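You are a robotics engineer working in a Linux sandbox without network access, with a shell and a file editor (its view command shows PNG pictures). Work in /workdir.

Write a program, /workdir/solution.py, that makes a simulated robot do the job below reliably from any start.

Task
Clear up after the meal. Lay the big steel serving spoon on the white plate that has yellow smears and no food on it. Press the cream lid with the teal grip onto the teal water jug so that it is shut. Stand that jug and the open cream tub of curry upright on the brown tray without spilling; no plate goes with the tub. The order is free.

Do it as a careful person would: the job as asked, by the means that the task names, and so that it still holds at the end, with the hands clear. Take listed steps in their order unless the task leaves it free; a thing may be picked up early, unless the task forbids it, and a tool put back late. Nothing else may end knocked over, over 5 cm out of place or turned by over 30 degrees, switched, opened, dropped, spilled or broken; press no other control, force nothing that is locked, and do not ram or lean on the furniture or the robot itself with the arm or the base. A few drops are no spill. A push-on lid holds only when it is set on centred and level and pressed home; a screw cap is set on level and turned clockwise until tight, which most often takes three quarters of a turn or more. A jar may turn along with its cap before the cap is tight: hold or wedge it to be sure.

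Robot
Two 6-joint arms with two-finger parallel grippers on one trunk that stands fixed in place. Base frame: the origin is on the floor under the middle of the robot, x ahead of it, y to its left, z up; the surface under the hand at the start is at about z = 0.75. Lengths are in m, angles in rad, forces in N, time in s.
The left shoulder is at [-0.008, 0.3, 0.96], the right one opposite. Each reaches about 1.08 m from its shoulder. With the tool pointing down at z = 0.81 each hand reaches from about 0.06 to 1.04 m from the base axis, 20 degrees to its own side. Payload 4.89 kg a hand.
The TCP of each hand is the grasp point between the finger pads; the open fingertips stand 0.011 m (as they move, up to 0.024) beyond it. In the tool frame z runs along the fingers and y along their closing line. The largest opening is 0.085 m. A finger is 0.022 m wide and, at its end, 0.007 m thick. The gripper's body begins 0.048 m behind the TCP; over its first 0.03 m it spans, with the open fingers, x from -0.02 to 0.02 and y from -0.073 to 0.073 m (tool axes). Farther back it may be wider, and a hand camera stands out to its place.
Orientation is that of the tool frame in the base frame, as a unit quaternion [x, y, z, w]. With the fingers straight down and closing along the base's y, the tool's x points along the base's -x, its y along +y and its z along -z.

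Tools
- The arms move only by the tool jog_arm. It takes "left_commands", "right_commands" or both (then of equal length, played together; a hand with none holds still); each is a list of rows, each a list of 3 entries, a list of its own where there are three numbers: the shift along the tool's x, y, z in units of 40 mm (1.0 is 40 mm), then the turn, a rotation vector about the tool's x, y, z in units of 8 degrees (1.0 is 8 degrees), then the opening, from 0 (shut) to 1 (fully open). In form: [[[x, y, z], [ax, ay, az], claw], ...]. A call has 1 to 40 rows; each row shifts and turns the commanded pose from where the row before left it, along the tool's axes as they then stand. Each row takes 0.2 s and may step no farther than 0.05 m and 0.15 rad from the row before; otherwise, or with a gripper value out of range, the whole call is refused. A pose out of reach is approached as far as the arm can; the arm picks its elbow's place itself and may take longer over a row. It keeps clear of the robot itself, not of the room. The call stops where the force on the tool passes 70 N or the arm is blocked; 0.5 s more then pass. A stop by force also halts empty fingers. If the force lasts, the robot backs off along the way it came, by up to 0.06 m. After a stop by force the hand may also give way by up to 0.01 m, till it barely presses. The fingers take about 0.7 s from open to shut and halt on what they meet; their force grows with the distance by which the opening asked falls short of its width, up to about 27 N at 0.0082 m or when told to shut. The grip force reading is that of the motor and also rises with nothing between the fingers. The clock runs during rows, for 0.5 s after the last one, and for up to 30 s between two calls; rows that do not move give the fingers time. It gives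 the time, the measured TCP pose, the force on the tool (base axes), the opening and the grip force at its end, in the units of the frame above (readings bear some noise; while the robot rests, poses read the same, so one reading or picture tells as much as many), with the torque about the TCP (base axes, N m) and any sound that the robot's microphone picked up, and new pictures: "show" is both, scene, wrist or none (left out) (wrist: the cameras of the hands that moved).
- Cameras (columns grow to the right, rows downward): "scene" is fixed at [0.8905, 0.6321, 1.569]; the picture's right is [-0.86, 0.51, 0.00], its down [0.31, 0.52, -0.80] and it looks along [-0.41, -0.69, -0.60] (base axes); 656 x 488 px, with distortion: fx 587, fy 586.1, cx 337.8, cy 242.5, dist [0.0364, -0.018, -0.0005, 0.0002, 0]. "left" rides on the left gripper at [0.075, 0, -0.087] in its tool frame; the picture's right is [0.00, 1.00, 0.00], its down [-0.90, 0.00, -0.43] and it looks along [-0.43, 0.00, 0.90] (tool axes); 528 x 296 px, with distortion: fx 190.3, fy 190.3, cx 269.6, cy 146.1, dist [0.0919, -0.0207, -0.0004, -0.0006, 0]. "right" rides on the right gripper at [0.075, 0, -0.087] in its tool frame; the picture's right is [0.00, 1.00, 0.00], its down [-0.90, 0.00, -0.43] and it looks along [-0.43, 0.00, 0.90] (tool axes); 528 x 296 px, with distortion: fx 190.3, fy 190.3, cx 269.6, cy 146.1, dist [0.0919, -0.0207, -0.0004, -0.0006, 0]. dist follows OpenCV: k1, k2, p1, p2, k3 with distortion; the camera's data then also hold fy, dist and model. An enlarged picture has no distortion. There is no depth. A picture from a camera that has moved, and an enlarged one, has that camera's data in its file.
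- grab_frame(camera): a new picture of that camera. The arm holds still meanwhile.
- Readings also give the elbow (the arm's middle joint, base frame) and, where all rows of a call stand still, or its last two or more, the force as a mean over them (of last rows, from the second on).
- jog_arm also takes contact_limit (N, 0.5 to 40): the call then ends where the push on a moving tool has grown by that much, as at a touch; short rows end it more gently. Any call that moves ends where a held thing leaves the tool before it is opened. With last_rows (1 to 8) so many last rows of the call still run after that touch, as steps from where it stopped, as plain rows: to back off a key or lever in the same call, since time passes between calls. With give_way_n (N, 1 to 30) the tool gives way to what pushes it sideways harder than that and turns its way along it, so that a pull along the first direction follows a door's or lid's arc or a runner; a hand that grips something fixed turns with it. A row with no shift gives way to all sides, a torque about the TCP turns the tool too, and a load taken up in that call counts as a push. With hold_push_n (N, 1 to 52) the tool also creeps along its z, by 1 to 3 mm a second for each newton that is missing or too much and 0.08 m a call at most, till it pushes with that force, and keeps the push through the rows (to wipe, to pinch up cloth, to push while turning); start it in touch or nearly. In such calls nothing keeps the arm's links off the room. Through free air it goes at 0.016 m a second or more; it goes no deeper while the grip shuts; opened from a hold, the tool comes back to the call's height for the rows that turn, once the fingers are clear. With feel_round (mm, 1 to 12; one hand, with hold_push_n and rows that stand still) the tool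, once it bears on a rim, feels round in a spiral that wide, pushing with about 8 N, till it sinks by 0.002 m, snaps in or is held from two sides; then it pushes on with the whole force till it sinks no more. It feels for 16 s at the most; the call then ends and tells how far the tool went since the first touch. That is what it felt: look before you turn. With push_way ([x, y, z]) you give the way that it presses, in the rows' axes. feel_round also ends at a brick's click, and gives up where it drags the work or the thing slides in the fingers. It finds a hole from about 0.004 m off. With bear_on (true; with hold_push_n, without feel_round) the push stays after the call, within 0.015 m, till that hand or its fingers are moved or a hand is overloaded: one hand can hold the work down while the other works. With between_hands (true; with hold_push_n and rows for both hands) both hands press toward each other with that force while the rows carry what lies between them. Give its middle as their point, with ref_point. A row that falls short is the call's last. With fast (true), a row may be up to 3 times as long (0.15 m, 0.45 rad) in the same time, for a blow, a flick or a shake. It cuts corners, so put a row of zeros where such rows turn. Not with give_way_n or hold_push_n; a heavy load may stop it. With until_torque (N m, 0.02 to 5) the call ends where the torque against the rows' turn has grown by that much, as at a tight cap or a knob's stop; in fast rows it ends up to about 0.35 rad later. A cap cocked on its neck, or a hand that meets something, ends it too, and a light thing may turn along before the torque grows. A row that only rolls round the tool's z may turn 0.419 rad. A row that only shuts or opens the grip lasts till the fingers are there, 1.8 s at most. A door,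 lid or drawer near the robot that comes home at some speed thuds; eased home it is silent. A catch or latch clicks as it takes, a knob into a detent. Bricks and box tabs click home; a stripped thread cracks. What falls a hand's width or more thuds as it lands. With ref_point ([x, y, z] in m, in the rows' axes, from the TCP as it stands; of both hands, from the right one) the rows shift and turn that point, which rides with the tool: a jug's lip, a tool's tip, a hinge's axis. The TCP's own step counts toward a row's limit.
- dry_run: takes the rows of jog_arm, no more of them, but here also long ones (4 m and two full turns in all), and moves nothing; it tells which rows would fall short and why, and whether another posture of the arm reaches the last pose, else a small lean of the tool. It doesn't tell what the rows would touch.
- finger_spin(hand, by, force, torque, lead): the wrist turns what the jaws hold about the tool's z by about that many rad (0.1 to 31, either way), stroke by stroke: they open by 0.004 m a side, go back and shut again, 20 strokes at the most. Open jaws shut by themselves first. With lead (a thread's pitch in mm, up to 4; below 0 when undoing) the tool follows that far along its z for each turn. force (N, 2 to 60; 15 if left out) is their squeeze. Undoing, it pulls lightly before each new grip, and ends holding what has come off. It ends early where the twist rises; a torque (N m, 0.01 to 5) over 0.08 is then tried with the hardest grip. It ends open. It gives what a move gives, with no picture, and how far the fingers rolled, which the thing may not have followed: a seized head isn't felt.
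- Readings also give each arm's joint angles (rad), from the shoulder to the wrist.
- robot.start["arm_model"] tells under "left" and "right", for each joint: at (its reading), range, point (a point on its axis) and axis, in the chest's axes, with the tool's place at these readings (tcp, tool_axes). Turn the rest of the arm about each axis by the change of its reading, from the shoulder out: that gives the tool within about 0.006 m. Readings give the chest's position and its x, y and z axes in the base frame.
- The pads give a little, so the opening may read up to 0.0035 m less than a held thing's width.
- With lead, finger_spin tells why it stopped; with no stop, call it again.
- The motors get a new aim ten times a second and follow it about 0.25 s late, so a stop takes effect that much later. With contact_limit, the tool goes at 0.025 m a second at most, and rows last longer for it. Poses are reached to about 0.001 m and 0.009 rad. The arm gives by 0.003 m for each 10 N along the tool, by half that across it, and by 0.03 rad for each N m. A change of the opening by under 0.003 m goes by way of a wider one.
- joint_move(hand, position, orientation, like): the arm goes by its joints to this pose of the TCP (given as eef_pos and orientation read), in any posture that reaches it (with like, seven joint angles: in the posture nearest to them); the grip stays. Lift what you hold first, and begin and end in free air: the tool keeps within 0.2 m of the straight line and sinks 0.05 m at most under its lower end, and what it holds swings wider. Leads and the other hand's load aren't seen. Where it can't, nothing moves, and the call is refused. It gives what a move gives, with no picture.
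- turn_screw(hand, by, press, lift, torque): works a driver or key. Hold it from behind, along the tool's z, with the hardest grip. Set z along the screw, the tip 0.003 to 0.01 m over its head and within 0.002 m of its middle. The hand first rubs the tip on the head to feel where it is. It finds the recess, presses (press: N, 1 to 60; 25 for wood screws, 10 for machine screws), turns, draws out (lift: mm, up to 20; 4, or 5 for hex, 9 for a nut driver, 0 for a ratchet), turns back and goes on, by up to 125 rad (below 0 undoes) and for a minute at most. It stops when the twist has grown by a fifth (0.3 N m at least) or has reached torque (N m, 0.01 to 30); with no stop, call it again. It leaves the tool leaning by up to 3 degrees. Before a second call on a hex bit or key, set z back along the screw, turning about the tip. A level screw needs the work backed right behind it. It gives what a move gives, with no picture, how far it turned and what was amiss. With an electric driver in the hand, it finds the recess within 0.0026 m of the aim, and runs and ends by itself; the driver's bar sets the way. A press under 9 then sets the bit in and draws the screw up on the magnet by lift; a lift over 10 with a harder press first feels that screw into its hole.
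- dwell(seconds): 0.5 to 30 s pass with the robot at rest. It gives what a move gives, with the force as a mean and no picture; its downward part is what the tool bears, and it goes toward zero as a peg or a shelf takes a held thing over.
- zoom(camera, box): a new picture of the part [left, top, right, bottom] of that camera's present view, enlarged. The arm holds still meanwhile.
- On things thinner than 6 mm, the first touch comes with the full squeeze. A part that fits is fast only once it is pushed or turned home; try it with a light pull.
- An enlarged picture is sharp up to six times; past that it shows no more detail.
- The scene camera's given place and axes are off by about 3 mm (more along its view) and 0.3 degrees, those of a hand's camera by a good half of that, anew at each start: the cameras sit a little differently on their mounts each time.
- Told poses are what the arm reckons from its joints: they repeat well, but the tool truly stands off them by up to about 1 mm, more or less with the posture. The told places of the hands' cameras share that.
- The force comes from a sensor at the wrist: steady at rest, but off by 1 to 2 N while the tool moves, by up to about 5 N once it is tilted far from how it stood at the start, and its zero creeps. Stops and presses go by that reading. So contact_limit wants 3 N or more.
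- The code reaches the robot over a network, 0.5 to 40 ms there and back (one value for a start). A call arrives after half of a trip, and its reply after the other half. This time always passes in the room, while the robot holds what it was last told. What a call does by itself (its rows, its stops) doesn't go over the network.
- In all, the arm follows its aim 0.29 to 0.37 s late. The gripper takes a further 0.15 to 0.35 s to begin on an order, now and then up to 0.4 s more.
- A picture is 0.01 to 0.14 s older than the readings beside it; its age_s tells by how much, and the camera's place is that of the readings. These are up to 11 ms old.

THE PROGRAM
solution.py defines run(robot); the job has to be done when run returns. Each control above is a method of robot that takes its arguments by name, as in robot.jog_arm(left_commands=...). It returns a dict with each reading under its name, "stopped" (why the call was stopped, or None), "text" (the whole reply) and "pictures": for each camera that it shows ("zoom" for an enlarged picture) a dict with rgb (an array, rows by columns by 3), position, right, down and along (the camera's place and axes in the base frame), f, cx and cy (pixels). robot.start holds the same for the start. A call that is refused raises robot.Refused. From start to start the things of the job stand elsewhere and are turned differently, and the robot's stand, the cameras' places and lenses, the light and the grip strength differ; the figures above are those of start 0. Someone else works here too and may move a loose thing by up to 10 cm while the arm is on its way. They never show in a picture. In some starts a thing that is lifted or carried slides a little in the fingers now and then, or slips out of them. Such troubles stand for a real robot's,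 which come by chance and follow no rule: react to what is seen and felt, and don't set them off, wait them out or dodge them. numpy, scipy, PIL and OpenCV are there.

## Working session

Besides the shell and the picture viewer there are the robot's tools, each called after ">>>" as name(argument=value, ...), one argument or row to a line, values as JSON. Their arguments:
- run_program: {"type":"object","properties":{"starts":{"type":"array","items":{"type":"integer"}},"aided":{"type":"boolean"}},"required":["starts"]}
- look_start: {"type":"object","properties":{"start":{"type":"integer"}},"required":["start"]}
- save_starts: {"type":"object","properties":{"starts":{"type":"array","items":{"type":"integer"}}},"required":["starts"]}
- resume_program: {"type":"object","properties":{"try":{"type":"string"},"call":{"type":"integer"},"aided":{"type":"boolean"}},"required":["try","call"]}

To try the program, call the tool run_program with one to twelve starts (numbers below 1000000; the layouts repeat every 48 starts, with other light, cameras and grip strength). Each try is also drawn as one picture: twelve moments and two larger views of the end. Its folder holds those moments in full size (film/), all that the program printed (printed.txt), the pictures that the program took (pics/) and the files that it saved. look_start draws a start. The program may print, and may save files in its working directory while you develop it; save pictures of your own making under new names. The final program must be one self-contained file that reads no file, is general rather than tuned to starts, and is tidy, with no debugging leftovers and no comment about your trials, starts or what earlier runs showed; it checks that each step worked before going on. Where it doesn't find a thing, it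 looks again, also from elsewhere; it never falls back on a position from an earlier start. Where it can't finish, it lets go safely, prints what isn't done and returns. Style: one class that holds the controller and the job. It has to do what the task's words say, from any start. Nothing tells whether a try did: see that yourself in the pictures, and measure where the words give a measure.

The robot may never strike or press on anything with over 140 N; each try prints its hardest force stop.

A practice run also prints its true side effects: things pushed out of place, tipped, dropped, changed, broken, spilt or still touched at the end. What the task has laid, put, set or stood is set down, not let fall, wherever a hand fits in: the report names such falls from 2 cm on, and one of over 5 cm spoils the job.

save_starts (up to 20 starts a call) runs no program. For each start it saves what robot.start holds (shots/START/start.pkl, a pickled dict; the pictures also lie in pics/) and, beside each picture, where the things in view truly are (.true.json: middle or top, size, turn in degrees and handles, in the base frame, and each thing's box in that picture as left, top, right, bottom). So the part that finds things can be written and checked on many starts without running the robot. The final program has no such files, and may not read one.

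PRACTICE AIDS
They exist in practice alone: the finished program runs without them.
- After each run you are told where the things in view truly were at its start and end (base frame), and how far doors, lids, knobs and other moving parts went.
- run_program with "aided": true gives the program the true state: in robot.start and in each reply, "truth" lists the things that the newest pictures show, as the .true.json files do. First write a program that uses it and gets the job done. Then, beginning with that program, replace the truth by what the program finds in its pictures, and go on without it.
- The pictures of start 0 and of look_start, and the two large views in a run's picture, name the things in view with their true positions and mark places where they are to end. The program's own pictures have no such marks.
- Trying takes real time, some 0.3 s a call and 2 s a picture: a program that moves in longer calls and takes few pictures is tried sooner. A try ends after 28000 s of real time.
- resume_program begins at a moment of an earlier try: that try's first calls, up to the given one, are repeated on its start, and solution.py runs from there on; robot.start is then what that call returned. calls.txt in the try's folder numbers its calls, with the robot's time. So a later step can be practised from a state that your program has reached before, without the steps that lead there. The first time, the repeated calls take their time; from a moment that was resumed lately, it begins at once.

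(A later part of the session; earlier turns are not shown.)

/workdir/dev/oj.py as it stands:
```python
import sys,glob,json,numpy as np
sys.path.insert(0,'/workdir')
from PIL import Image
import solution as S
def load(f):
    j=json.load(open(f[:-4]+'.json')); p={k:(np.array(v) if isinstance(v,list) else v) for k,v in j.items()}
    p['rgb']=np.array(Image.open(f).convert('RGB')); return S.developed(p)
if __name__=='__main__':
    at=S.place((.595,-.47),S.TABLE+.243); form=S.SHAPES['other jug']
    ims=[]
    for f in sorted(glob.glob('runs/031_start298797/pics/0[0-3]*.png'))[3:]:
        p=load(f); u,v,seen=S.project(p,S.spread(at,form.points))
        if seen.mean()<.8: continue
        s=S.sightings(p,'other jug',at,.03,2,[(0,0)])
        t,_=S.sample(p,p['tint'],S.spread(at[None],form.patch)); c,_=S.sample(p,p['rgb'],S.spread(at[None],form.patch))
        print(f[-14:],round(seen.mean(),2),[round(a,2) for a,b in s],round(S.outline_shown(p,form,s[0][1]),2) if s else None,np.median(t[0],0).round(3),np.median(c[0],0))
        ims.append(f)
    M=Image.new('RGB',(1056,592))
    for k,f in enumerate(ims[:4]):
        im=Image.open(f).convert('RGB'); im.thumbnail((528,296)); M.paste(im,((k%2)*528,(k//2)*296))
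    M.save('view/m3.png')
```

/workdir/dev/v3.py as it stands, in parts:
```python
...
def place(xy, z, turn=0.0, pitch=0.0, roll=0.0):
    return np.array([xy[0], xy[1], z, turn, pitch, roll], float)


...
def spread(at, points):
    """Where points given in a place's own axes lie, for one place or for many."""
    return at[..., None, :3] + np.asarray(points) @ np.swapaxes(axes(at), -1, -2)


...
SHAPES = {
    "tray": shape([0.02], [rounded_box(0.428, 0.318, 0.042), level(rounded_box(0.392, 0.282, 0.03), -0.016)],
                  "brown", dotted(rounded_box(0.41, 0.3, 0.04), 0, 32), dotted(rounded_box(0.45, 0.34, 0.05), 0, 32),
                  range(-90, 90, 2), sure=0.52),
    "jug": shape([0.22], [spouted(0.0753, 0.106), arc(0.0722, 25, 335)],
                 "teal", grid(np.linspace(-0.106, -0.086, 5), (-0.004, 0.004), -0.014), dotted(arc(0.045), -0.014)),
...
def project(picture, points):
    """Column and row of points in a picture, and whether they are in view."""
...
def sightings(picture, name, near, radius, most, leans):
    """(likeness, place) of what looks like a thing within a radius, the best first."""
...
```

>>> run_program(
  starts=[24952,60043,86975,784614,66842,567961,685541,190255,407473,797537,890016,773744],
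)

```text
start 24952: the program ran to its end; ended at 188 s after 142 calls; force stops 0; side effects: none; picture: runs/035_start24952/film.png
truly, at the start (base frame, m): serving spoon middle [0.767, -0.157, 0.78], turned -125.0 degrees; curry plate middle [0.346, -0.217, 0.764], turned -50.0 degrees; water jug middle [0.51, -0.314, 0.859], turned 28.0 degrees; canteen tray middle [0.62, 0.196, 0.761], turned -5.0 degrees; food tub middle [0.799, -0.345, 0.788], turned -52.0 degrees; jug lid middle [0.601, -0.47, 0.997], turned 2.0 degrees; water jug middle [0.579, -0.471, 0.869], turned 2.0 degrees; yoghurt plate middle [0.346, -0.405, 0.764], turned -15.0 degrees
truly, at the end (base frame, m): serving spoon middle [0.353, -0.226, 0.777], turned -41.0 degrees; curry plate middle [0.346, -0.217, 0.764], turned -50.0 degrees; water jug middle [0.509, 0.162, 0.863], turned 57.0 degrees; canteen tray middle [0.62, 0.196, 0.761], turned -5.0 degrees; food tub middle [0.721, 0.152, 0.787], turned -80.0 degrees; jug lid middle [0.601, -0.47, 0.997], turned 2.0 degrees
All done.

start 60043: the program ran to its end; ended at 199 s after 161 calls; force stops 0; side effects: none; picture: runs/035_start60043/film.png
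truly, at the start (base frame, m): serving spoon middle [0.717, -0.157, 0.78], turned -125.0 degrees; curry plate middle [0.296, -0.217, 0.764], turned -50.0 degrees; water jug middle [0.46, -0.314, 0.859], turned 28.0 degrees; canteen tray middle [0.477, 0.271, 0.761], turned 180.0 degrees; food tub middle [0.749, -0.345, 0.788], turned -52.0 degrees; jug lid middle [0.551, -0.47, 0.997], turned 2.0 degrees; water jug middle [0.529, -0.471, 0.869], turned 2.0 degrees; potato piece middle [0.726, -0.347, 0.777], turned -128.0 degrees; chicken piece middle [0.756, -0.366, 0.776], turned -28.0 degrees; tub lid middle [0.825, -0.55, 0.754], turned -82.0 degrees; chicken piece middle [0.758, -0.328, 0.777], turned -50.0 degrees; underplate middle [0.752, -0.341, 0.764], turned -70.0 degrees; newspaper sheet middle [0.403, -0.711, 0.751], its own corners [[0.401, -0.582, 0.751], [0.276, -0.688, 0.752], [0.404, -0.84, 0.75], [0.53, -0.734, 0.753]], 100% lying open
truly, at the end (base frame, m): serving spoon middle [0.305, -0.226, 0.777], turned -43.0 degrees; curry plate middle [0.296, -0.217, 0.764], turned -50.0 degrees; water jug middle [0.364, 0.267, 0.863], turned 31.0 degrees; canteen tray middle [0.477, 0.271, 0.761], turned 180.0 degrees; food tub middle [0.58, 0.233, 0.787], turned -150.0 degrees; jug lid middle [0.551, -0.47, 0.997], turned 2.0 degrees
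All done.

start 86975: the program ran to its end; ended at 202 s after 152 calls; force stops 0; side effects: none; picture: runs/035_start86975/film.png
truly, at the start (base frame, m): serving spoon middle [0.717, -0.057, 0.78], turned -125.0 degrees; curry plate middle [0.296, -0.117, 0.764], turned -50.0 degrees; water jug middle [0.46, -0.214, 0.859], turned 28.0 degrees; canteen tray middle [0.601, 0.331, 0.761], turned -180.0 degrees; food tub middle [0.749, -0.245, 0.788], turned -52.0 degrees; jug lid middle [0.551, -0.37, 0.997], turned 2.0 degrees; water jug middle [0.529, -0.371, 0.869], turned 2.0 degrees; potato piece middle [0.726, -0.247, 0.777], turned -128.0 degrees; chicken piece middle [0.756, -0.266, 0.776], turned -28.0 degrees; chicken piece middle [0.758, -0.228, 0.777], turned -50.0 degrees; underplate middle [0.752, -0.241, 0.764], turned -70.0 degrees; tub lid middle [0.825, -0.45, 0.754], turned -82.0 degrees
truly, at the end (base frame, m): serving spoon middle [0.305, -0.126, 0.777], turned -51.0 degrees; curry plate middle [0.296, -0.117, 0.764], turned -50.0 degrees; water jug middle [0.491, 0.371, 0.863], turned 33.0 degrees; canteen tray middle [0.601, 0.331, 0.761], turned -180.0 degrees; food tub middle [0.707, 0.295, 0.787], turned 120.0 degrees; jug lid middle [0.512, 0.384, 0.974], turned 33.0 degrees; jug lid middle [0.551, -0.37, 0.997], turned 2.0 degrees
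All done.

start 784614: the program ran to its end; ended at 205 s after 148 calls; force stops 0; side effects: none; picture: runs/035_start784614/film.png
truly, at the start (base frame, m): serving spoon middle [0.717, -0.157, 0.78], turned -125.0 degrees; curry plate middle [0.296, -0.217, 0.764], turned -50.0 degrees; water jug middle [0.46, -0.314, 0.859], turned 28.0 degrees; canteen tray middle [0.602, 0.172, 0.761], turned -177.0 degrees; food tub middle [0.749, -0.345, 0.788], turned -52.0 degrees; jug lid middle [0.551, -0.47, 0.997], turned 2.0 degrees; water jug middle [0.529, -0.471, 0.869], turned 2.0 degrees; potato piece middle [0.727, -0.347, 0.777], turned -128.0 degrees; chicken piece middle [0.756, -0.366, 0.776], turned -28.0 degrees; jug lid middle [0.47, -0.106, 0.764], turned -90.0 degrees; chicken piece middle [0.758, -0.328, 0.777], turned -50.0 degrees; underplate middle [0.752, -0.341, 0.764], turned -70.0 degrees; chicken scrap middle [0.63, -0.132, 0.765], turned -117.0 degrees; chicken bone middle [0.645, -0.139, 0.766], turned -142.0 degrees
truly, at the end (base frame, m): serving spoon middle [0.31, -0.229, 0.776], turned -42.0 degrees; curry plate middle [0.296, -0.217, 0.764], turned -50.0 degrees; water jug middle [0.489, 0.17, 0.863], turned 34.0 degrees; canteen tray middle [0.602, 0.172, 0.761], turned -177.0 degrees; food tub middle [0.707, 0.147, 0.787], turned -162.0 degrees; jug lid middle [0.551, -0.47, 0.997], turned 2.0 degrees
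All done.

start 66842: the program ran to its end; ended at 203 s after 151 calls; force stops 0; side effects: none; picture: runs/035_start66842/film.png
truly, at the start (base frame, m): serving spoon middle [0.767, -0.057, 0.78], turned -125.0 degrees; curry plate middle [0.346, -0.117, 0.764], turned -50.0 degrees; water jug middle [0.51, -0.214, 0.859], turned 28.0 degrees; canteen tray middle [0.485, 0.297, 0.761], turned -177.0 degrees; food tub middle [0.799, -0.245, 0.788], turned -52.0 degrees; jug lid middle [0.601, -0.37, 0.997], turned 2.0 degrees; water jug middle [0.579, -0.371, 0.869], turned 2.0 degrees; jug lid middle [0.52, -0.006, 0.764], turned -90.0 degrees; toothpick holder middle [0.329, 0.039, 0.764], turned -46.0 degrees
truly, at the end (base frame, m): serving spoon middle [0.358, -0.124, 0.777], turned -42.0 degrees; curry plate middle [0.346, -0.117, 0.764], turned -50.0 degrees; water jug middle [0.374, 0.333, 0.863], turned 35.0 degrees; canteen tray middle [0.485, 0.297, 0.761], turned -177.0 degrees; food tub middle [0.591, 0.269, 0.787], turned 123.0 degrees; jug lid middle [0.395, 0.347, 0.974], turned 33.0 degrees
All done.

start 567961: the program ran to its end; ended at 202 s after 160 calls; force stops 0; side effects: none; picture: runs/035_start567961/film.png
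truly, at the start (base frame, m): serving spoon middle [0.767, -0.057, 0.78], turned -125.0 degrees; curry plate middle [0.346, -0.117, 0.764], turned -50.0 degrees; water jug middle [0.51, -0.214, 0.859], turned 28.0 degrees; canteen tray middle [0.471, 0.332, 0.761], turned 87.0 degrees; food tub middle [0.799, -0.245, 0.788], turned -52.0 degrees; jug lid middle [0.601, -0.37, 0.997], turned 2.0 degrees; water jug middle [0.579, -0.371, 0.869], turned 2.0 degrees; jug lid middle [0.52, -0.006, 0.764], turned -90.0 degrees; chicken scrap middle [0.68, -0.032, 0.765], turned -117.0 degrees; toothpick holder middle [0.329, 0.039, 0.764], turned -46.0 degrees; chicken bone middle [0.695, -0.039, 0.766], turned -142.0 degrees; chicken scrap middle [0.701, -0.059, 0.767], turned -70.0 degrees; chicken scrap middle [0.722, -0.045, 0.765], turned -105.0 degrees; flatbread piece middle [0.715, -0.042, 0.758]; holder cap middle [0.305, 0.016, 0.764], turned -49.0 degrees; bread plate middle [0.725, -0.055, 0.764], turned -80.0 degrees
truly, at the end (base frame, m): serving spoon middle [0.352, -0.124, 0.777], turned -45.0 degrees; curry plate middle [0.346, -0.117, 0.764], turned -50.0 degrees; water jug middle [0.509, 0.433, 0.863], turned 27.0 degrees; canteen tray middle [0.471, 0.332, 0.761], turned 87.0 degrees; food tub middle [0.427, 0.234, 0.787], turned 12.0 degrees; jug lid middle [0.532, 0.445, 0.974], turned 27.0 degrees
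All done.

start 685541: the program ran to its end; ended at 197 s after 151 calls; force stops 0; side effects: none; picture: runs/035_start685541/film.png
truly, at the start (base frame, m): serving spoon middle [0.717, -0.057, 0.78], turned -125.0 degrees; curry plate middle [0.296, -0.117, 0.764], turned -50.0 degrees; water jug middle [0.46, -0.214, 0.859], turned 28.0 degrees; canteen tray middle [0.498, 0.342, 0.761], turned -179.0 degrees; food tub middle [0.749, -0.245, 0.788], turned -52.0 degrees; jug lid middle [0.551, -0.37, 0.997], turned 2.0 degrees; water jug middle [0.529, -0.371, 0.869], turned 2.0 degrees; potato piece middle [0.726, -0.247, 0.777], turned -128.0 degrees; chicken piece middle [0.756, -0.266, 0.776], turned -28.0 degrees; chicken piece middle [0.758, -0.228, 0.777], turned -50.0 degrees; underplate middle [0.752, -0.241, 0.764], turned -70.0 degrees; salt shaker middle [0.86, 0.45, 0.794], turned -90.0 degrees; tub lid middle [0.825, -0.45, 0.754], turned -82.0 degrees
truly, at the end (base frame, m): serving spoon middle [0.302, -0.125, 0.777], turned -47.0 degrees; curry plate middle [0.296, -0.117, 0.764], turned -50.0 degrees; water jug middle [0.38, 0.37, 0.863], turned 34.0 degrees; canteen tray middle [0.498, 0.342, 0.761], turned -179.0 degrees; food tub middle [0.598, 0.302, 0.787], turned 122.0 degrees; jug lid middle [0.401, 0.384, 0.974], turned 33.0 degrees; jug lid middle [0.551, -0.37, 0.997], turned 2.0 degrees
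All done.

start 190255: the program ran to its end; ended at 204 s after 157 calls; force stops 0; side effects: none; picture: runs/035_start190255/film.png
truly, at the start (base frame, m): serving spoon middle [0.767, -0.107, 0.78], turned -125.0 degrees; curry plate middle [0.346, -0.167, 0.764], turned -50.0 degrees; water jug middle [0.51, -0.264, 0.859], turned 28.0 degrees; canteen tray middle [0.6, 0.276, 0.761], turned 5.0 degrees; food tub middle [0.799, -0.295, 0.788], turned -52.0 degrees; jug lid middle [0.601, -0.42, 0.997], turned 2.0 degrees; water jug middle [0.579, -0.421, 0.869], turned 2.0 degrees; yoghurt plate middle [0.346, -0.355, 0.764], turned -15.0 degrees; toothpick holder middle [0.329, -0.011, 0.764], turned -46.0 degrees
truly, at the end (base frame, m): serving spoon middle [0.379, -0.194, 0.77], turned -41.0 degrees; curry plate middle [0.346, -0.167, 0.764], turned -50.0 degrees; water jug middle [0.489, 0.308, 0.863], turned 21.0 degrees; canteen tray middle [0.6, 0.276, 0.761], turned 5.0 degrees; food tub middle [0.712, 0.256, 0.787], turned -101.0 degrees; jug lid middle [0.601, -0.42, 0.997], turned 2.0 degrees
All done.

start 407473: the program ran to its end; ended at 208 s after 154 calls; force stops 0; side effects: none; picture: runs/035_start407473/film.png
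truly, at the start (base frame, m): serving spoon middle [0.767, -0.107, 0.78], turned -125.0 degrees; curry plate middle [0.346, -0.167, 0.764], turned -50.0 degrees; water jug middle [0.51, -0.264, 0.859], turned 28.0 degrees; canteen tray middle [0.558, 0.251, 0.761], turned -178.0 degrees; food tub middle [0.799, -0.295, 0.788], turned -52.0 degrees; jug lid middle [0.601, -0.42, 0.997], turned 2.0 degrees; water jug middle [0.579, -0.421, 0.869], turned 2.0 degrees; jug lid middle [0.52, -0.056, 0.764], turned -90.0 degrees; toothpick holder middle [0.329, -0.011, 0.764], turned -46.0 degrees; potato piece middle [0.776, -0.297, 0.777], turned -128.0 degrees; holder cap middle [0.305, -0.034, 0.764], turned -49.0 degrees; chicken scrap middle [0.701, -0.109, 0.767], turned -70.0 degrees; chicken piece middle [0.806, -0.316, 0.776], turned -28.0 degrees; chicken piece middle [0.808, -0.278, 0.777], turned -50.0 degrees; yoghurt plate middle [0.346, -0.355, 0.764], turned -15.0 degrees; chicken scrap middle [0.68, -0.082, 0.765], turned -117.0 degrees
truly, at the end (base frame, m): serving spoon middle [0.356, -0.176, 0.777], turned -44.0 degrees; curry plate middle [0.346, -0.167, 0.764], turned -50.0 degrees; water jug middle [0.451, 0.207, 0.863], turned 34.0 degrees; canteen tray middle [0.558, 0.251, 0.761], turned -178.0 degrees; food tub middle [0.667, 0.222, 0.787], turned -73.0 degrees; jug lid middle [0.601, -0.42, 0.997], turned 2.0 degrees
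All done.

start 797537: the program ran to its end; ended at 203 s after 150 calls; force stops 0; side effects: none; picture: runs/035_start797537/film.png
truly, at the start (base frame, m): serving spoon middle [0.717, -0.157, 0.78], turned -125.0 degrees; curry plate middle [0.296, -0.217, 0.764], turned -50.0 degrees; water jug middle [0.46, -0.314, 0.859], turned 28.0 degrees; canteen tray middle [0.558, 0.217, 0.761], turned -176.0 degrees; food tub middle [0.749, -0.345, 0.788], turned -52.0 degrees; jug lid middle [0.551, -0.47, 0.997], turned 2.0 degrees; water jug middle [0.529, -0.471, 0.869], turned 2.0 degrees; potato piece middle [0.727, -0.347, 0.777], turned -128.0 degrees; yoghurt plate middle [0.296, -0.405, 0.764], turned -15.0 degrees; jug lid middle [0.47, -0.106, 0.764], turned -90.0 degrees; chicken piece middle [0.756, -0.366, 0.776], turned -28.0 degrees; chicken piece middle [0.758, -0.328, 0.777], turned -50.0 degrees; chicken scrap middle [0.651, -0.159, 0.767], turned -70.0 degrees; underplate middle [0.752, -0.341, 0.764], turned -70.0 degrees; chicken scrap middle [0.63, -0.132, 0.765], turned -117.0 degrees; chicken bone middle [0.645, -0.139, 0.766], turned -142.0 degrees
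truly, at the end (base frame, m): serving spoon middle [0.304, -0.227, 0.777], turned -48.0 degrees; curry plate middle [0.296, -0.217, 0.764], turned -50.0 degrees; water jug middle [0.445, 0.205, 0.863], turned 36.0 degrees; canteen tray middle [0.558, 0.217, 0.761], turned -176.0 degrees; food tub middle [0.662, 0.187, 0.787], turned -161.0 degrees; jug lid middle [0.551, -0.47, 0.997], turned 2.0 degrees
All done.

start 890016: the program ran to its end; ended at 195 s after 142 calls; force stops 0; side effects: none; picture: runs/035_start890016/film.png
truly, at the start (base frame, m): serving spoon middle [0.717, -0.157, 0.78], turned -125.0 degrees; curry plate middle [0.296, -0.217, 0.764], turned -50.0 degrees; water jug middle [0.46, -0.314, 0.859], turned 28.0 degrees; canteen tray middle [0.514, 0.174, 0.761], turned 179.0 degrees; food tub middle [0.749, -0.345, 0.788], turned -52.0 degrees; jug lid middle [0.551, -0.47, 0.997], turned 2.0 degrees; water jug middle [0.529, -0.471, 0.869], turned 2.0 degrees
truly, at the end (base frame, m): serving spoon middle [0.307, -0.229, 0.776], turned -47.0 degrees; curry plate middle [0.296, -0.217, 0.764], turned -50.0 degrees; water jug middle [0.401, 0.175, 0.863], turned 33.0 degrees; canteen tray middle [0.514, 0.174, 0.761], turned 179.0 degrees; food tub middle [0.617, 0.139, 0.787], turned -136.0 degrees; jug lid middle [0.551, -0.47, 0.997], turned 2.0 degrees
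All done.

start 773744: the program ran to its end; ended at 208 s after 153 calls; force stops 0; side effects: none; picture: runs/035_start773744/film.png
truly, at the start (base frame, m): serving spoon middle [0.767, -0.107, 0.78], turned -125.0 degrees; curry plate middle [0.346, -0.167, 0.764], turned -50.0 degrees; water jug middle [0.51, -0.264, 0.859], turned 28.0 degrees; canteen tray middle [0.544, 0.258, 0.761], turned -168.0 degrees; food tub middle [0.799, -0.295, 0.788], turned -52.0 degrees; jug lid middle [0.601, -0.42, 0.997], turned 2.0 degrees; water jug middle [0.579, -0.421, 0.869], turned 2.0 degrees; potato piece middle [0.776, -0.297, 0.777], turned -128.0 degrees; jug lid middle [0.52, -0.056, 0.764], turned -90.0 degrees; chicken piece middle [0.806, -0.316, 0.776], turned -28.0 degrees; chicken piece middle [0.808, -0.278, 0.777], turned -50.0 degrees; underplate middle [0.802, -0.291, 0.764], turned -70.0 degrees
truly, at the end (base frame, m): serving spoon middle [0.36, -0.184, 0.775], turned -50.0 degrees; curry plate middle [0.346, -0.167, 0.764], turned -50.0 degrees; water jug middle [0.434, 0.234, 0.863], turned 28.0 degrees; canteen tray middle [0.544, 0.258, 0.761], turned -168.0 degrees; food tub middle [0.655, 0.245, 0.787], turned -78.0 degrees; jug lid middle [0.601, -0.42, 0.997], turned 2.0 degrees
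All done.
```

```bash
cd /workdir && python3 - <<'EOF'
import sys,glob,json,numpy as np
sys.path.insert(0,'dev')
from oj import load,S,Image
pl=S.place((.346,-.167),S.TABLE+.027); out=[]
for f in sorted(glob.glob('runs/035_start190255/pics/*.png'))[3:]:
    j=json.load(open(f[:-4]+'.json'))
    if 'position' not in j: continue
    p=load(f); u,v,seen=S.project(p,S.spread(pl,S.SHAPES['plate'].points))
    if seen.mean()>.7 and np.ptp(u)>100:
        s=S.sightings(p,'spoon',pl,.06,2,[(0,0)])
        print(f[-14:],np.round(p['position'],3),[(round(a,2),np.round(b,3).tolist()) for a,b in s[:1]]); out.append(f)
out=out[-6:]
M=Image.new('RGB',(1200,1200))
for k,f in enumerate(out):
    im=Image.open(f).convert('RGB'); r=min(600/im.width,400/im.height); M.paste(im.resize((int(im.width*r),int(im.height*r))),((k%2)*600,(k//2)*400))
M.save('view/m3.png')
EOF
```

```text
s/005_zoom.png [ 0.43  -0.152  1.362] []
s/017_zoom.png [ 0.43  -0.152  1.362] []
s/074_left.png [0.516 0.035 1.017] [(np.float64(0.11), [0.348, -0.224, 0.783, -127.876, 0.0, 0.0])]
s/077_left.png [0.514 0.037 0.937] [(np.float64(0.22), [0.368, -0.196, 0.757, 49.452, 0.285, 0.0])]
/103_right.png [ 0.812 -0.048  1.029] [(np.float64(0.12), [0.38, -0.157, 0.783, 6.617, 0.0, 0.0])]
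/114_right.png [ 0.299 -0.126  0.918] [(np.float64(0.4), [0.371, -0.19, 0.775, 139.227, -7.735, 0.0])]
s/115_zoom.png [ 0.298 -0.127  0.918] [(np.float64(0.33), [0.374, -0.182, 0.762, 132.242, -1.131, 0.0])]
/121_right.png [ 0.294 -0.123  1.024] [(np.float64(0.75), [0.377, -0.194, 0.781, 139.453, 4.144, 0.0])]
s/122_zoom.png [ 0.294 -0.123  1.024] [(np.float64(0.69), [0.376, -0.193, 0.779, 138.803, 6.225, 0.0])]
/123_right.png [ 0.294 -0.123  1.024] [(np.float64(0.74), [0.377, -0.194, 0.779, 139.325, 4.753, 0.0])]
s/124_zoom.png [ 0.294 -0.123  1.024] [(np.float64(0.62), [0.374, -0.193, 0.765, 139.59, -12.699, 0.0])]
s/172_zoom.png [ 0.431 -0.153  1.362] [(np.float64(0.72), [0.385, -0.194, 0.783, 137.303, 0.0, 0.0])]
s/174_zoom.png [ 0.431 -0.153  1.362] [(np.float64(0.74), [0.383, -0.194, 0.771, 138.148, 0.0, 0.0])]
s/179_zoom.png [ 0.431 -0.153  1.362] [(np.float64(0.8), [0.384, -0.193, 0.783, 137.936, 0.0, 0.0])]
```

View /workdir/view/m3.png

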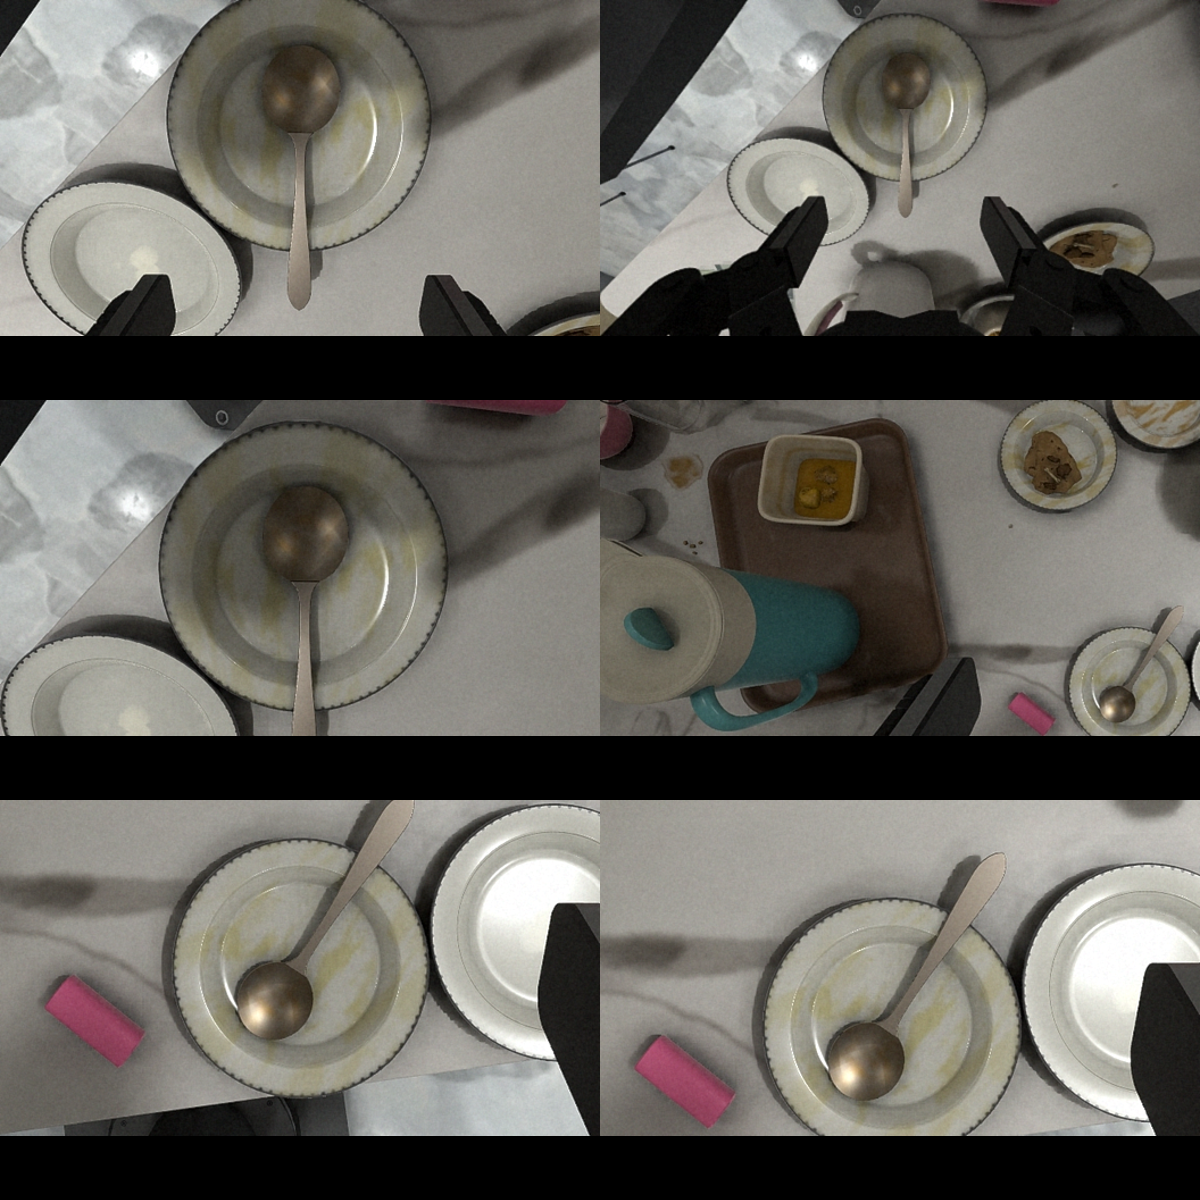

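>>> run_program(
  starts=[92823,746409,154556,236675,473886,840258,149191,31821,768447,559932,658292,910096],
)

```text
start 92823: the program ran to its end; ended at 206 s after 154 calls; force stops 0; side effects: none; picture: runs/036_start92823/film.png
truly, at the start (base frame, m): serving spoon middle [0.767, -0.157, 0.78], turned -125.0 degrees; curry plate middle [0.346, -0.217, 0.764], turned -50.0 degrees; water jug middle [0.51, -0.314, 0.859], turned 28.0 degrees; canteen tray middle [0.611, 0.263, 0.761], turned 180.0 degrees; food tub middle [0.799, -0.345, 0.788], turned -52.0 degrees; jug lid middle [0.601, -0.47, 0.997], turned 2.0 degrees; water jug middle [0.579, -0.471, 0.869], turned 2.0 degrees; potato piece middle [0.776, -0.347, 0.777], turned -128.0 degrees; chicken piece middle [0.806, -0.366, 0.776], turned -28.0 degrees; chicken piece middle [0.808, -0.328, 0.777], turned -50.0 degrees; chicken scrap middle [0.701, -0.159, 0.767], turned -70.0 degrees; underplate middle [0.802, -0.341, 0.764], turned -70.0 degrees; chicken bone middle [0.695, -0.139, 0.766], turned -142.0 degrees; chicken scrap middle [0.68, -0.132, 0.765], turned -117.0 degrees; yoghurt plate middle [0.346, -0.405, 0.764], turned -15.0 degrees; bread plate middle [0.725, -0.155, 0.764], turned -80.0 degrees
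truly, at the end (base frame, m): serving spoon middle [0.352, -0.225, 0.777], turned -48.0 degrees; curry plate middle [0.346, -0.217, 0.764], turned -50.0 degrees; water jug middle [0.497, 0.305, 0.863], turned 27.0 degrees; canteen tray middle [0.611, 0.263, 0.761], turned 180.0 degrees; food tub middle [0.712, 0.228, 0.787], turned -90.0 degrees; jug lid middle [0.601, -0.47, 0.997], turned 2.0 degrees
All done.

start 746409: the program ran to its end; ended at 214 s after 150 calls; force stops 0; side effects: none; picture: runs/036_start746409/film.png
truly, at the start (base frame, m): serving spoon middle [0.717, -0.107, 0.78], turned -125.0 degrees; curry plate middle [0.296, -0.167, 0.764], turned -50.0 degrees; water jug middle [0.46, -0.264, 0.859], turned 28.0 degrees; canteen tray middle [0.518, 0.27, 0.761], turned -170.0 degrees; food tub middle [0.749, -0.295, 0.788], turned -52.0 degrees; jug lid middle [0.551, -0.42, 0.997], turned 2.0 degrees; water jug middle [0.529, -0.421, 0.869], turned 2.0 degrees; jug lid middle [0.47, -0.056, 0.764], turned -90.0 degrees; chicken scrap middle [0.63, -0.082, 0.765], turned -117.0 degrees; chicken bone middle [0.645, -0.089, 0.766], turned -142.0 degrees; chicken scrap middle [0.672, -0.095, 0.765], turned -105.0 degrees; chicken scrap middle [0.651, -0.109, 0.767], turned -70.0 degrees; flatbread piece middle [0.665, -0.092, 0.758]; bread plate middle [0.675, -0.105, 0.764], turned -80.0 degrees
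truly, at the end (base frame, m): serving spoon middle [0.305, -0.178, 0.777], turned -47.0 degrees; curry plate middle [0.296, -0.167, 0.764], turned -50.0 degrees; water jug middle [0.409, 0.248, 0.863], turned 27.0 degrees; canteen tray middle [0.518, 0.27, 0.761], turned -170.0 degrees; food tub middle [0.629, 0.247, 0.787], turned -140.0 degrees; jug lid middle [0.551, -0.42, 0.997], turned 2.0 degrees
All done.

start 154556: the program ran to its end; ended at 254 s after 180 calls; force stops 0; side effects: none; picture: runs/036_start154556/film.png
truly, at the start (base frame, m): serving spoon middle [0.717, -0.107, 0.78], turned -125.0 degrees; curry plate middle [0.296, -0.167, 0.764], turned -50.0 degrees; water jug middle [0.46, -0.264, 0.859], turned 28.0 degrees; canteen tray middle [0.585, 0.262, 0.761], turned 178.0 degrees; food tub middle [0.749, -0.295, 0.788], turned -52.0 degrees; jug lid middle [0.551, -0.42, 0.997], turned 2.0 degrees; water jug middle [0.529, -0.421, 0.869], turned 2.0 degrees; jug lid middle [0.47, -0.056, 0.764], turned -90.0 degrees; yoghurt plate middle [0.296, -0.355, 0.764], turned -15.0 degrees; chicken scrap middle [0.63, -0.082, 0.765], turned -117.0 degrees; chicken bone middle [0.645, -0.089, 0.766], turned -142.0 degrees; chicken scrap middle [0.672, -0.095, 0.765], turned -105.0 degrees; chicken scrap middle [0.651, -0.109, 0.767], turned -70.0 degrees; flatbread piece middle [0.665, -0.092, 0.758]; bread plate middle [0.675, -0.105, 0.764], turned -80.0 degrees
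truly, at the end (base frame, m): serving spoon middle [0.311, -0.18, 0.776], turned -44.0 degrees; curry plate middle [0.296, -0.167, 0.764], turned -50.0 degrees; water jug middle [0.477, 0.306, 0.863], turned 34.0 degrees; canteen tray middle [0.585, 0.262, 0.761], turned 178.0 degrees; food tub middle [0.696, 0.233, 0.787], turned 112.0 degrees; jug lid middle [0.551, -0.42, 0.997], turned 2.0 degrees
Setback: the lid has slid in the fingers.
Setback: the tub has slid in the fingers.
All done.

start 236675: the program ran to its end; ended at 200 s after 144 calls; force stops 0; side effects: none; picture: runs/036_start236675/film.png
truly, at the start (base frame, m): serving spoon middle [0.717, -0.157, 0.78], turned -125.0 degrees; curry plate middle [0.296, -0.217, 0.764], turned -50.0 degrees; water jug middle [0.46, -0.314, 0.859], turned 28.0 degrees; canteen tray middle [0.538, 0.182, 0.761], turned 6.0 degrees; food tub middle [0.749, -0.345, 0.788], turned -52.0 degrees; jug lid middle [0.551, -0.47, 0.997], turned 2.0 degrees; water jug middle [0.529, -0.471, 0.869], turned 2.0 degrees; jug lid middle [0.47, -0.106, 0.764], turned -90.0 degrees; toothpick holder middle [0.279, -0.061, 0.764], turned -46.0 degrees; chicken scrap middle [0.63, -0.132, 0.765], turned -117.0 degrees; chicken bone middle [0.645, -0.139, 0.766], turned -142.0 degrees; holder cap middle [0.255, -0.084, 0.764], turned -49.0 degrees; chicken scrap middle [0.651, -0.159, 0.767], turned -70.0 degrees; chicken scrap middle [0.672, -0.145, 0.765], turned -105.0 degrees; flatbread piece middle [0.665, -0.142, 0.758]; bread plate middle [0.675, -0.155, 0.764], turned -80.0 degrees
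truly, at the end (base frame, m): serving spoon middle [0.303, -0.225, 0.777], turned -39.0 degrees; curry plate middle [0.296, -0.217, 0.764], turned -50.0 degrees; water jug middle [0.427, 0.164, 0.863], turned 44.0 degrees; canteen tray middle [0.538, 0.182, 0.761], turned 6.0 degrees; food tub middle [0.641, 0.157, 0.787], turned -145.0 degrees; jug lid middle [0.551, -0.47, 0.997], turned 2.0 degrees
All done.

start 473886: the program ran to its end; ended at 211 s after 165 calls; force stops 0; side effects: none; picture: runs/036_start473886/film.png
truly, at the start (base frame, m): serving spoon middle [0.717, -0.107, 0.78], turned -125.0 degrees; curry plate middle [0.296, -0.167, 0.764], turned -50.0 degrees; water jug middle [0.46, -0.264, 0.859], turned 28.0 degrees; canteen tray middle [0.429, 0.267, 0.761], turned 15.0 degrees; food tub middle [0.749, -0.295, 0.788], turned -52.0 degrees; jug lid middle [0.551, -0.42, 0.997], turned 2.0 degrees; water jug middle [0.529, -0.421, 0.869], turned 2.0 degrees; potato piece middle [0.726, -0.297, 0.777], turned -128.0 degrees; chicken piece middle [0.756, -0.316, 0.776], turned -28.0 degrees; chicken piece middle [0.758, -0.278, 0.777], turned -50.0 degrees; jug lid middle [0.47, -0.056, 0.764], turned -90.0 degrees; underplate middle [0.752, -0.291, 0.764], turned -70.0 degrees; chicken scrap middle [0.651, -0.109, 0.767], turned -70.0 degrees; chicken bone middle [0.645, -0.089, 0.766], turned -142.0 degrees; chicken scrap middle [0.63, -0.082, 0.765], turned -117.0 degrees; bread plate middle [0.675, -0.105, 0.764], turned -80.0 degrees
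truly, at the end (base frame, m): serving spoon middle [0.307, -0.178, 0.777], turned -43.0 degrees; curry plate middle [0.296, -0.167, 0.764], turned -50.0 degrees; water jug middle [0.356, 0.324, 0.863], turned -40.0 degrees; canteen tray middle [0.429, 0.267, 0.761], turned 15.0 degrees; food tub middle [0.536, 0.261, 0.787], turned -135.0 degrees; jug lid middle [0.551, -0.42, 0.997], turned 2.0 degrees
All done.

start 840258: the program ran to its end; ended at 212 s after 151 calls; force stops 0; side effects: none; picture: runs/036_start840258/film.png
truly, at the start (base frame, m): serving spoon middle [0.717, -0.157, 0.78], turned -125.0 degrees; curry plate middle [0.296, -0.217, 0.764], turned -50.0 degrees; water jug middle [0.46, -0.314, 0.859], turned 28.0 degrees; canteen tray middle [0.593, 0.216, 0.761], turned -178.0 degrees; food tub middle [0.749, -0.345, 0.788], turned -52.0 degrees; jug lid middle [0.551, -0.47, 0.997], turned 2.0 degrees; water jug middle [0.529, -0.471, 0.869], turned 2.0 degrees; jug lid middle [0.47, -0.106, 0.764], turned -90.0 degrees; potato piece middle [0.726, -0.347, 0.777], turned -128.0 degrees; chicken piece middle [0.756, -0.366, 0.776], turned -28.0 degrees; chicken piece middle [0.758, -0.328, 0.777], turned -50.0 degrees; underplate middle [0.752, -0.341, 0.764], turned -70.0 degrees; toothpick holder middle [0.279, -0.061, 0.764], turned -46.0 degrees; chicken scrap middle [0.63, -0.132, 0.765], turned -117.0 degrees; chicken scrap middle [0.651, -0.159, 0.767], turned -70.0 degrees; chicken bone middle [0.645, -0.139, 0.766], turned -142.0 degrees
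truly, at the end (base frame, m): serving spoon middle [0.304, -0.227, 0.777], turned -43.0 degrees; curry plate middle [0.296, -0.217, 0.764], turned -50.0 degrees; water jug middle [0.482, 0.171, 0.863], turned 34.0 degrees; canteen tray middle [0.593, 0.216, 0.761], turned -178.0 degrees; food tub middle [0.698, 0.181, 0.787], turned -163.0 degrees; jug lid middle [0.551, -0.47, 0.997], turned 2.0 degrees
All done.

start 149191: the program ran to its end; ended at 267 s after 195 calls; force stops 0; side effects: none; picture: runs/036_start149191/film.png
truly, at the start (base frame, m): serving spoon middle [0.767, -0.057, 0.78], turned -125.0 degrees; curry plate middle [0.346, -0.117, 0.764], turned -50.0 degrees; water jug middle [0.51, -0.214, 0.859], turned 28.0 degrees; canteen tray middle [0.49, 0.31, 0.761], turned -168.0 degrees; food tub middle [0.799, -0.245, 0.788], turned -52.0 degrees; jug lid middle [0.601, -0.37, 0.997], turned 2.0 degrees; water jug middle [0.579, -0.371, 0.869], turned 2.0 degrees; potato piece middle [0.776, -0.247, 0.777], turned -128.0 degrees; chicken piece middle [0.806, -0.266, 0.776], turned -28.0 degrees; yoghurt plate middle [0.346, -0.305, 0.764], turned -15.0 degrees; chicken piece middle [0.808, -0.228, 0.777], turned -50.0 degrees; underplate middle [0.802, -0.241, 0.764], turned -70.0 degrees
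truly, at the end (base frame, m): serving spoon middle [0.354, -0.128, 0.777], turned -46.0 degrees; curry plate middle [0.346, -0.115, 0.764], turned -52.0 degrees; water jug middle [0.372, 0.325, 0.863], turned 43.0 degrees; canteen tray middle [0.49, 0.31, 0.761], turned -168.0 degrees; food tub middle [0.598, 0.297, 0.787], turned 133.0 degrees; jug lid middle [0.391, 0.342, 0.974], turned 42.0 degrees
Setback: the jug has slid in the fingers.
Setback: the jug has slid in the fingers.
All done.

start 31821: the program ran to its end; ended at 195 s after 144 calls; force stops 0; side effects: none; picture: runs/036_start31821/film.png
truly, at the start (base frame, m): serving spoon middle [0.767, -0.157, 0.78], turned -125.0 degrees; curry plate middle [0.346, -0.217, 0.764], turned -50.0 degrees; water jug middle [0.51, -0.314, 0.859], turned 28.0 degrees; canteen tray middle [0.557, 0.194, 0.761], turned -180.0 degrees; food tub middle [0.799, -0.345, 0.788], turned -52.0 degrees; jug lid middle [0.601, -0.47, 0.997], turned 2.0 degrees; water jug middle [0.579, -0.471, 0.869], turned 2.0 degrees; potato piece middle [0.776, -0.347, 0.777], turned -128.0 degrees; chicken piece middle [0.806, -0.366, 0.776], turned -28.0 degrees; chicken piece middle [0.808, -0.328, 0.777], turned -50.0 degrees; underplate middle [0.802, -0.341, 0.764], turned -70.0 degrees; yoghurt plate middle [0.346, -0.405, 0.764], turned -15.0 degrees; chicken scrap middle [0.701, -0.159, 0.767], turned -70.0 degrees; jug lid middle [0.52, -0.106, 0.764], turned -90.0 degrees; chicken bone middle [0.695, -0.139, 0.766], turned -142.0 degrees; chicken scrap middle [0.68, -0.132, 0.765], turned -117.0 degrees
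truly, at the end (base frame, m): serving spoon middle [0.357, -0.231, 0.776], turned -49.0 degrees; curry plate middle [0.346, -0.217, 0.764], turned -50.0 degrees; water jug middle [0.447, 0.188, 0.863], turned 47.0 degrees; canteen tray middle [0.557, 0.194, 0.761], turned -180.0 degrees; food tub middle [0.659, 0.157, 0.787], turned -59.0 degrees; jug lid middle [0.601, -0.47, 0.997], turned 2.0 degrees
All done.

start 768447: the program ran to its end; ended at 218 s after 159 calls; force stops 0; side effects: none; picture: runs/036_start768447/film.png
truly, at the start (base frame, m): serving spoon middle [0.717, -0.057, 0.78], turned -125.0 degrees; curry plate middle [0.296, -0.117, 0.764], turned -50.0 degrees; water jug middle [0.46, -0.214, 0.859], turned 28.0 degrees; canteen tray middle [0.516, 0.278, 0.761], turned 180.0 degrees; food tub middle [0.749, -0.245, 0.788], turned -52.0 degrees; jug lid middle [0.551, -0.37, 0.997], turned 2.0 degrees; water jug middle [0.529, -0.371, 0.869], turned 2.0 degrees; jug lid middle [0.47, -0.006, 0.764], turned -90.0 degrees; potato piece middle [0.726, -0.247, 0.777], turned -128.0 degrees; chicken piece middle [0.756, -0.266, 0.776], turned -28.0 degrees; chicken piece middle [0.758, -0.228, 0.777], turned -50.0 degrees; chicken scrap middle [0.63, -0.032, 0.765], turned -117.0 degrees; underplate middle [0.752, -0.241, 0.764], turned -70.0 degrees; chicken bone middle [0.645, -0.039, 0.766], turned -142.0 degrees; chicken scrap middle [0.651, -0.059, 0.767], turned -70.0 degrees
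truly, at the end (base frame, m): serving spoon middle [0.308, -0.128, 0.776], turned -47.0 degrees; curry plate middle [0.296, -0.117, 0.764], turned -50.0 degrees; water jug middle [0.405, 0.237, 0.863], turned 33.0 degrees; canteen tray middle [0.516, 0.278, 0.761], turned 180.0 degrees; food tub middle [0.611, 0.213, 0.787], turned -135.0 degrees; jug lid middle [0.551, -0.37, 0.997], turned 2.0 degrees
All done.

start 559932: the program ran to its end; ended at 218 s after 155 calls; force stops 0; side effects: none; picture: runs/036_start559932/film.png
truly, at the start (base frame, m): serving spoon middle [0.717, -0.057, 0.78], turned -125.0 degrees; curry plate middle [0.296, -0.117, 0.764], turned -50.0 degrees; water jug middle [0.46, -0.214, 0.859], turned 28.0 degrees; canteen tray middle [0.528, 0.301, 0.761], turned 1.0 degrees; food tub middle [0.749, -0.245, 0.788], turned -52.0 degrees; jug lid middle [0.551, -0.37, 0.997], turned 2.0 degrees; water jug middle [0.529, -0.371, 0.869], turned 2.0 degrees; potato piece middle [0.726, -0.247, 0.777], turned -128.0 degrees; chicken piece middle [0.756, -0.266, 0.776], turned -28.0 degrees; chicken piece middle [0.758, -0.228, 0.777], turned -50.0 degrees; jug lid middle [0.47, -0.006, 0.764], turned -90.0 degrees; underplate middle [0.752, -0.241, 0.764], turned -70.0 degrees
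truly, at the end (base frame, m): serving spoon middle [0.305, -0.124, 0.777], turned -42.0 degrees; curry plate middle [0.296, -0.117, 0.764], turned -50.0 degrees; water jug middle [0.417, 0.261, 0.863], turned 32.0 degrees; canteen tray middle [0.528, 0.301, 0.761], turned 1.0 degrees; food tub middle [0.633, 0.266, 0.787], turned -135.0 degrees; jug lid middle [0.551, -0.37, 0.997], turned 2.0 degrees
All done.

start 658292: the program ran to its end; ended at 213 s after 153 calls; force stops 0; side effects: none; picture: runs/036_start658292/film.png
truly, at the start (base frame, m): serving spoon middle [0.717, -0.157, 0.78], turned -125.0 degrees; curry plate middle [0.296, -0.217, 0.764], turned -50.0 degrees; water jug middle [0.46, -0.314, 0.859], turned 28.0 degrees; canteen tray middle [0.392, 0.293, 0.761], turned 94.0 degrees; food tub middle [0.749, -0.345, 0.788], turned -52.0 degrees; jug lid middle [0.551, -0.47, 0.997], turned 2.0 degrees; water jug middle [0.529, -0.471, 0.869], turned 2.0 degrees; jug lid middle [0.47, -0.106, 0.764], turned -90.0 degrees; potato piece middle [0.727, -0.347, 0.777], turned -128.0 degrees; chicken piece middle [0.756, -0.366, 0.776], turned -28.0 degrees; chicken piece middle [0.758, -0.328, 0.777], turned -50.0 degrees; chicken scrap middle [0.63, -0.132, 0.765], turned -117.0 degrees
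truly, at the end (base frame, m): serving spoon middle [0.311, -0.231, 0.776], turned -43.0 degrees; curry plate middle [0.296, -0.217, 0.764], turned -50.0 degrees; water jug middle [0.377, 0.398, 0.863], turned 23.0 degrees; canteen tray middle [0.392, 0.293, 0.761], turned 94.0 degrees; food tub middle [0.437, 0.195, 0.787], turned -101.0 degrees; jug lid middle [0.551, -0.47, 0.997], turned 2.0 degrees; jug lid middle [0.4, 0.408, 0.974], turned 23.0 degrees
All done.

start 910096: the program ran to its end; ended at 207 s after 146 calls; force stops 0; side effects: none; picture: runs/036_start910096/film.png
truly, at the start (base frame, m): serving spoon middle [0.717, -0.157, 0.78], turned -125.0 degrees; curry plate middle [0.296, -0.217, 0.764], turned -50.0 degrees; water jug middle [0.46, -0.314, 0.859], turned 28.0 degrees; canteen tray middle [0.504, 0.197, 0.761], turned 178.0 degrees; food tub middle [0.749, -0.345, 0.788], turned -52.0 degrees; jug lid middle [0.551, -0.47, 0.997], turned 2.0 degrees; water jug middle [0.529, -0.471, 0.869], turned 2.0 degrees; jug lid middle [0.47, -0.106, 0.764], turned -90.0 degrees; toothpick holder middle [0.279, -0.061, 0.764], turned -46.0 degrees
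truly, at the end (base frame, m): serving spoon middle [0.305, -0.227, 0.777], turned -47.0 degrees; curry plate middle [0.296, -0.217, 0.764], turned -50.0 degrees; water jug middle [0.392, 0.194, 0.863], turned 30.0 degrees; canteen tray middle [0.504, 0.197, 0.761], turned 178.0 degrees; food tub middle [0.607, 0.154, 0.787], turned -137.0 degrees; jug lid middle [0.551, -0.47, 0.997], turned 2.0 degrees
All done.
```

```bash
cd /workdir && python3 - <<'EOF'
import glob
from PIL import Image, ImageDraw
for n,run in enumerate(('034','035','036'),1):
    M=Image.new('RGB',(540*3,400*4))
    for k,d in enumerate(sorted(glob.glob(f'runs/{run}_start*'))):
        im=Image.open(sorted(glob.glob(d+'/film/*.png'))[-1]).convert('RGB').crop((50,0,590,400))
        ImageDraw.Draw(im).text((4,4),d.split('start')[1],fill=(255,0,0)); M.paste(im,((k%3)*540,(k//3)*400))
    M.save(f'view/m{n}.png')
EOF
md5sum solution.py runs/03[2-6]_*/solution.py | cut -c1-32 | sort | uniq -c
grep -l "All done" runs/03[2-6]_*/printed.txt | wc -l; grep -v "All done" runs/03[2-6]_*/printed.txt
grep -n -i -E "truth|open\(|pickle|debug|start [0-9]|trial" solution.py; awk 'length>120' solution.py | wc -l; python3 -m pyflakes solution.py 2>&1 | head
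```

```text
     52 d9aa637221e43873aefce9d882e3ec1a
51
runs/033_start432504/printed.txt:Setback: the jug has slid in the fingers.
runs/034_start747602/printed.txt:Setback: the jug has slid in the fingers.
runs/036_start149191/printed.txt:Setback: the jug has slid in the fingers.
runs/036_start149191/printed.txt:Setback: the jug has slid in the fingers.
runs/036_start154556/printed.txt:Setback: the lid has slid in the fingers.
runs/036_start154556/printed.txt:Setback: the tub has slid in the fingers.
0
python3.13: No module named pyflakes
```

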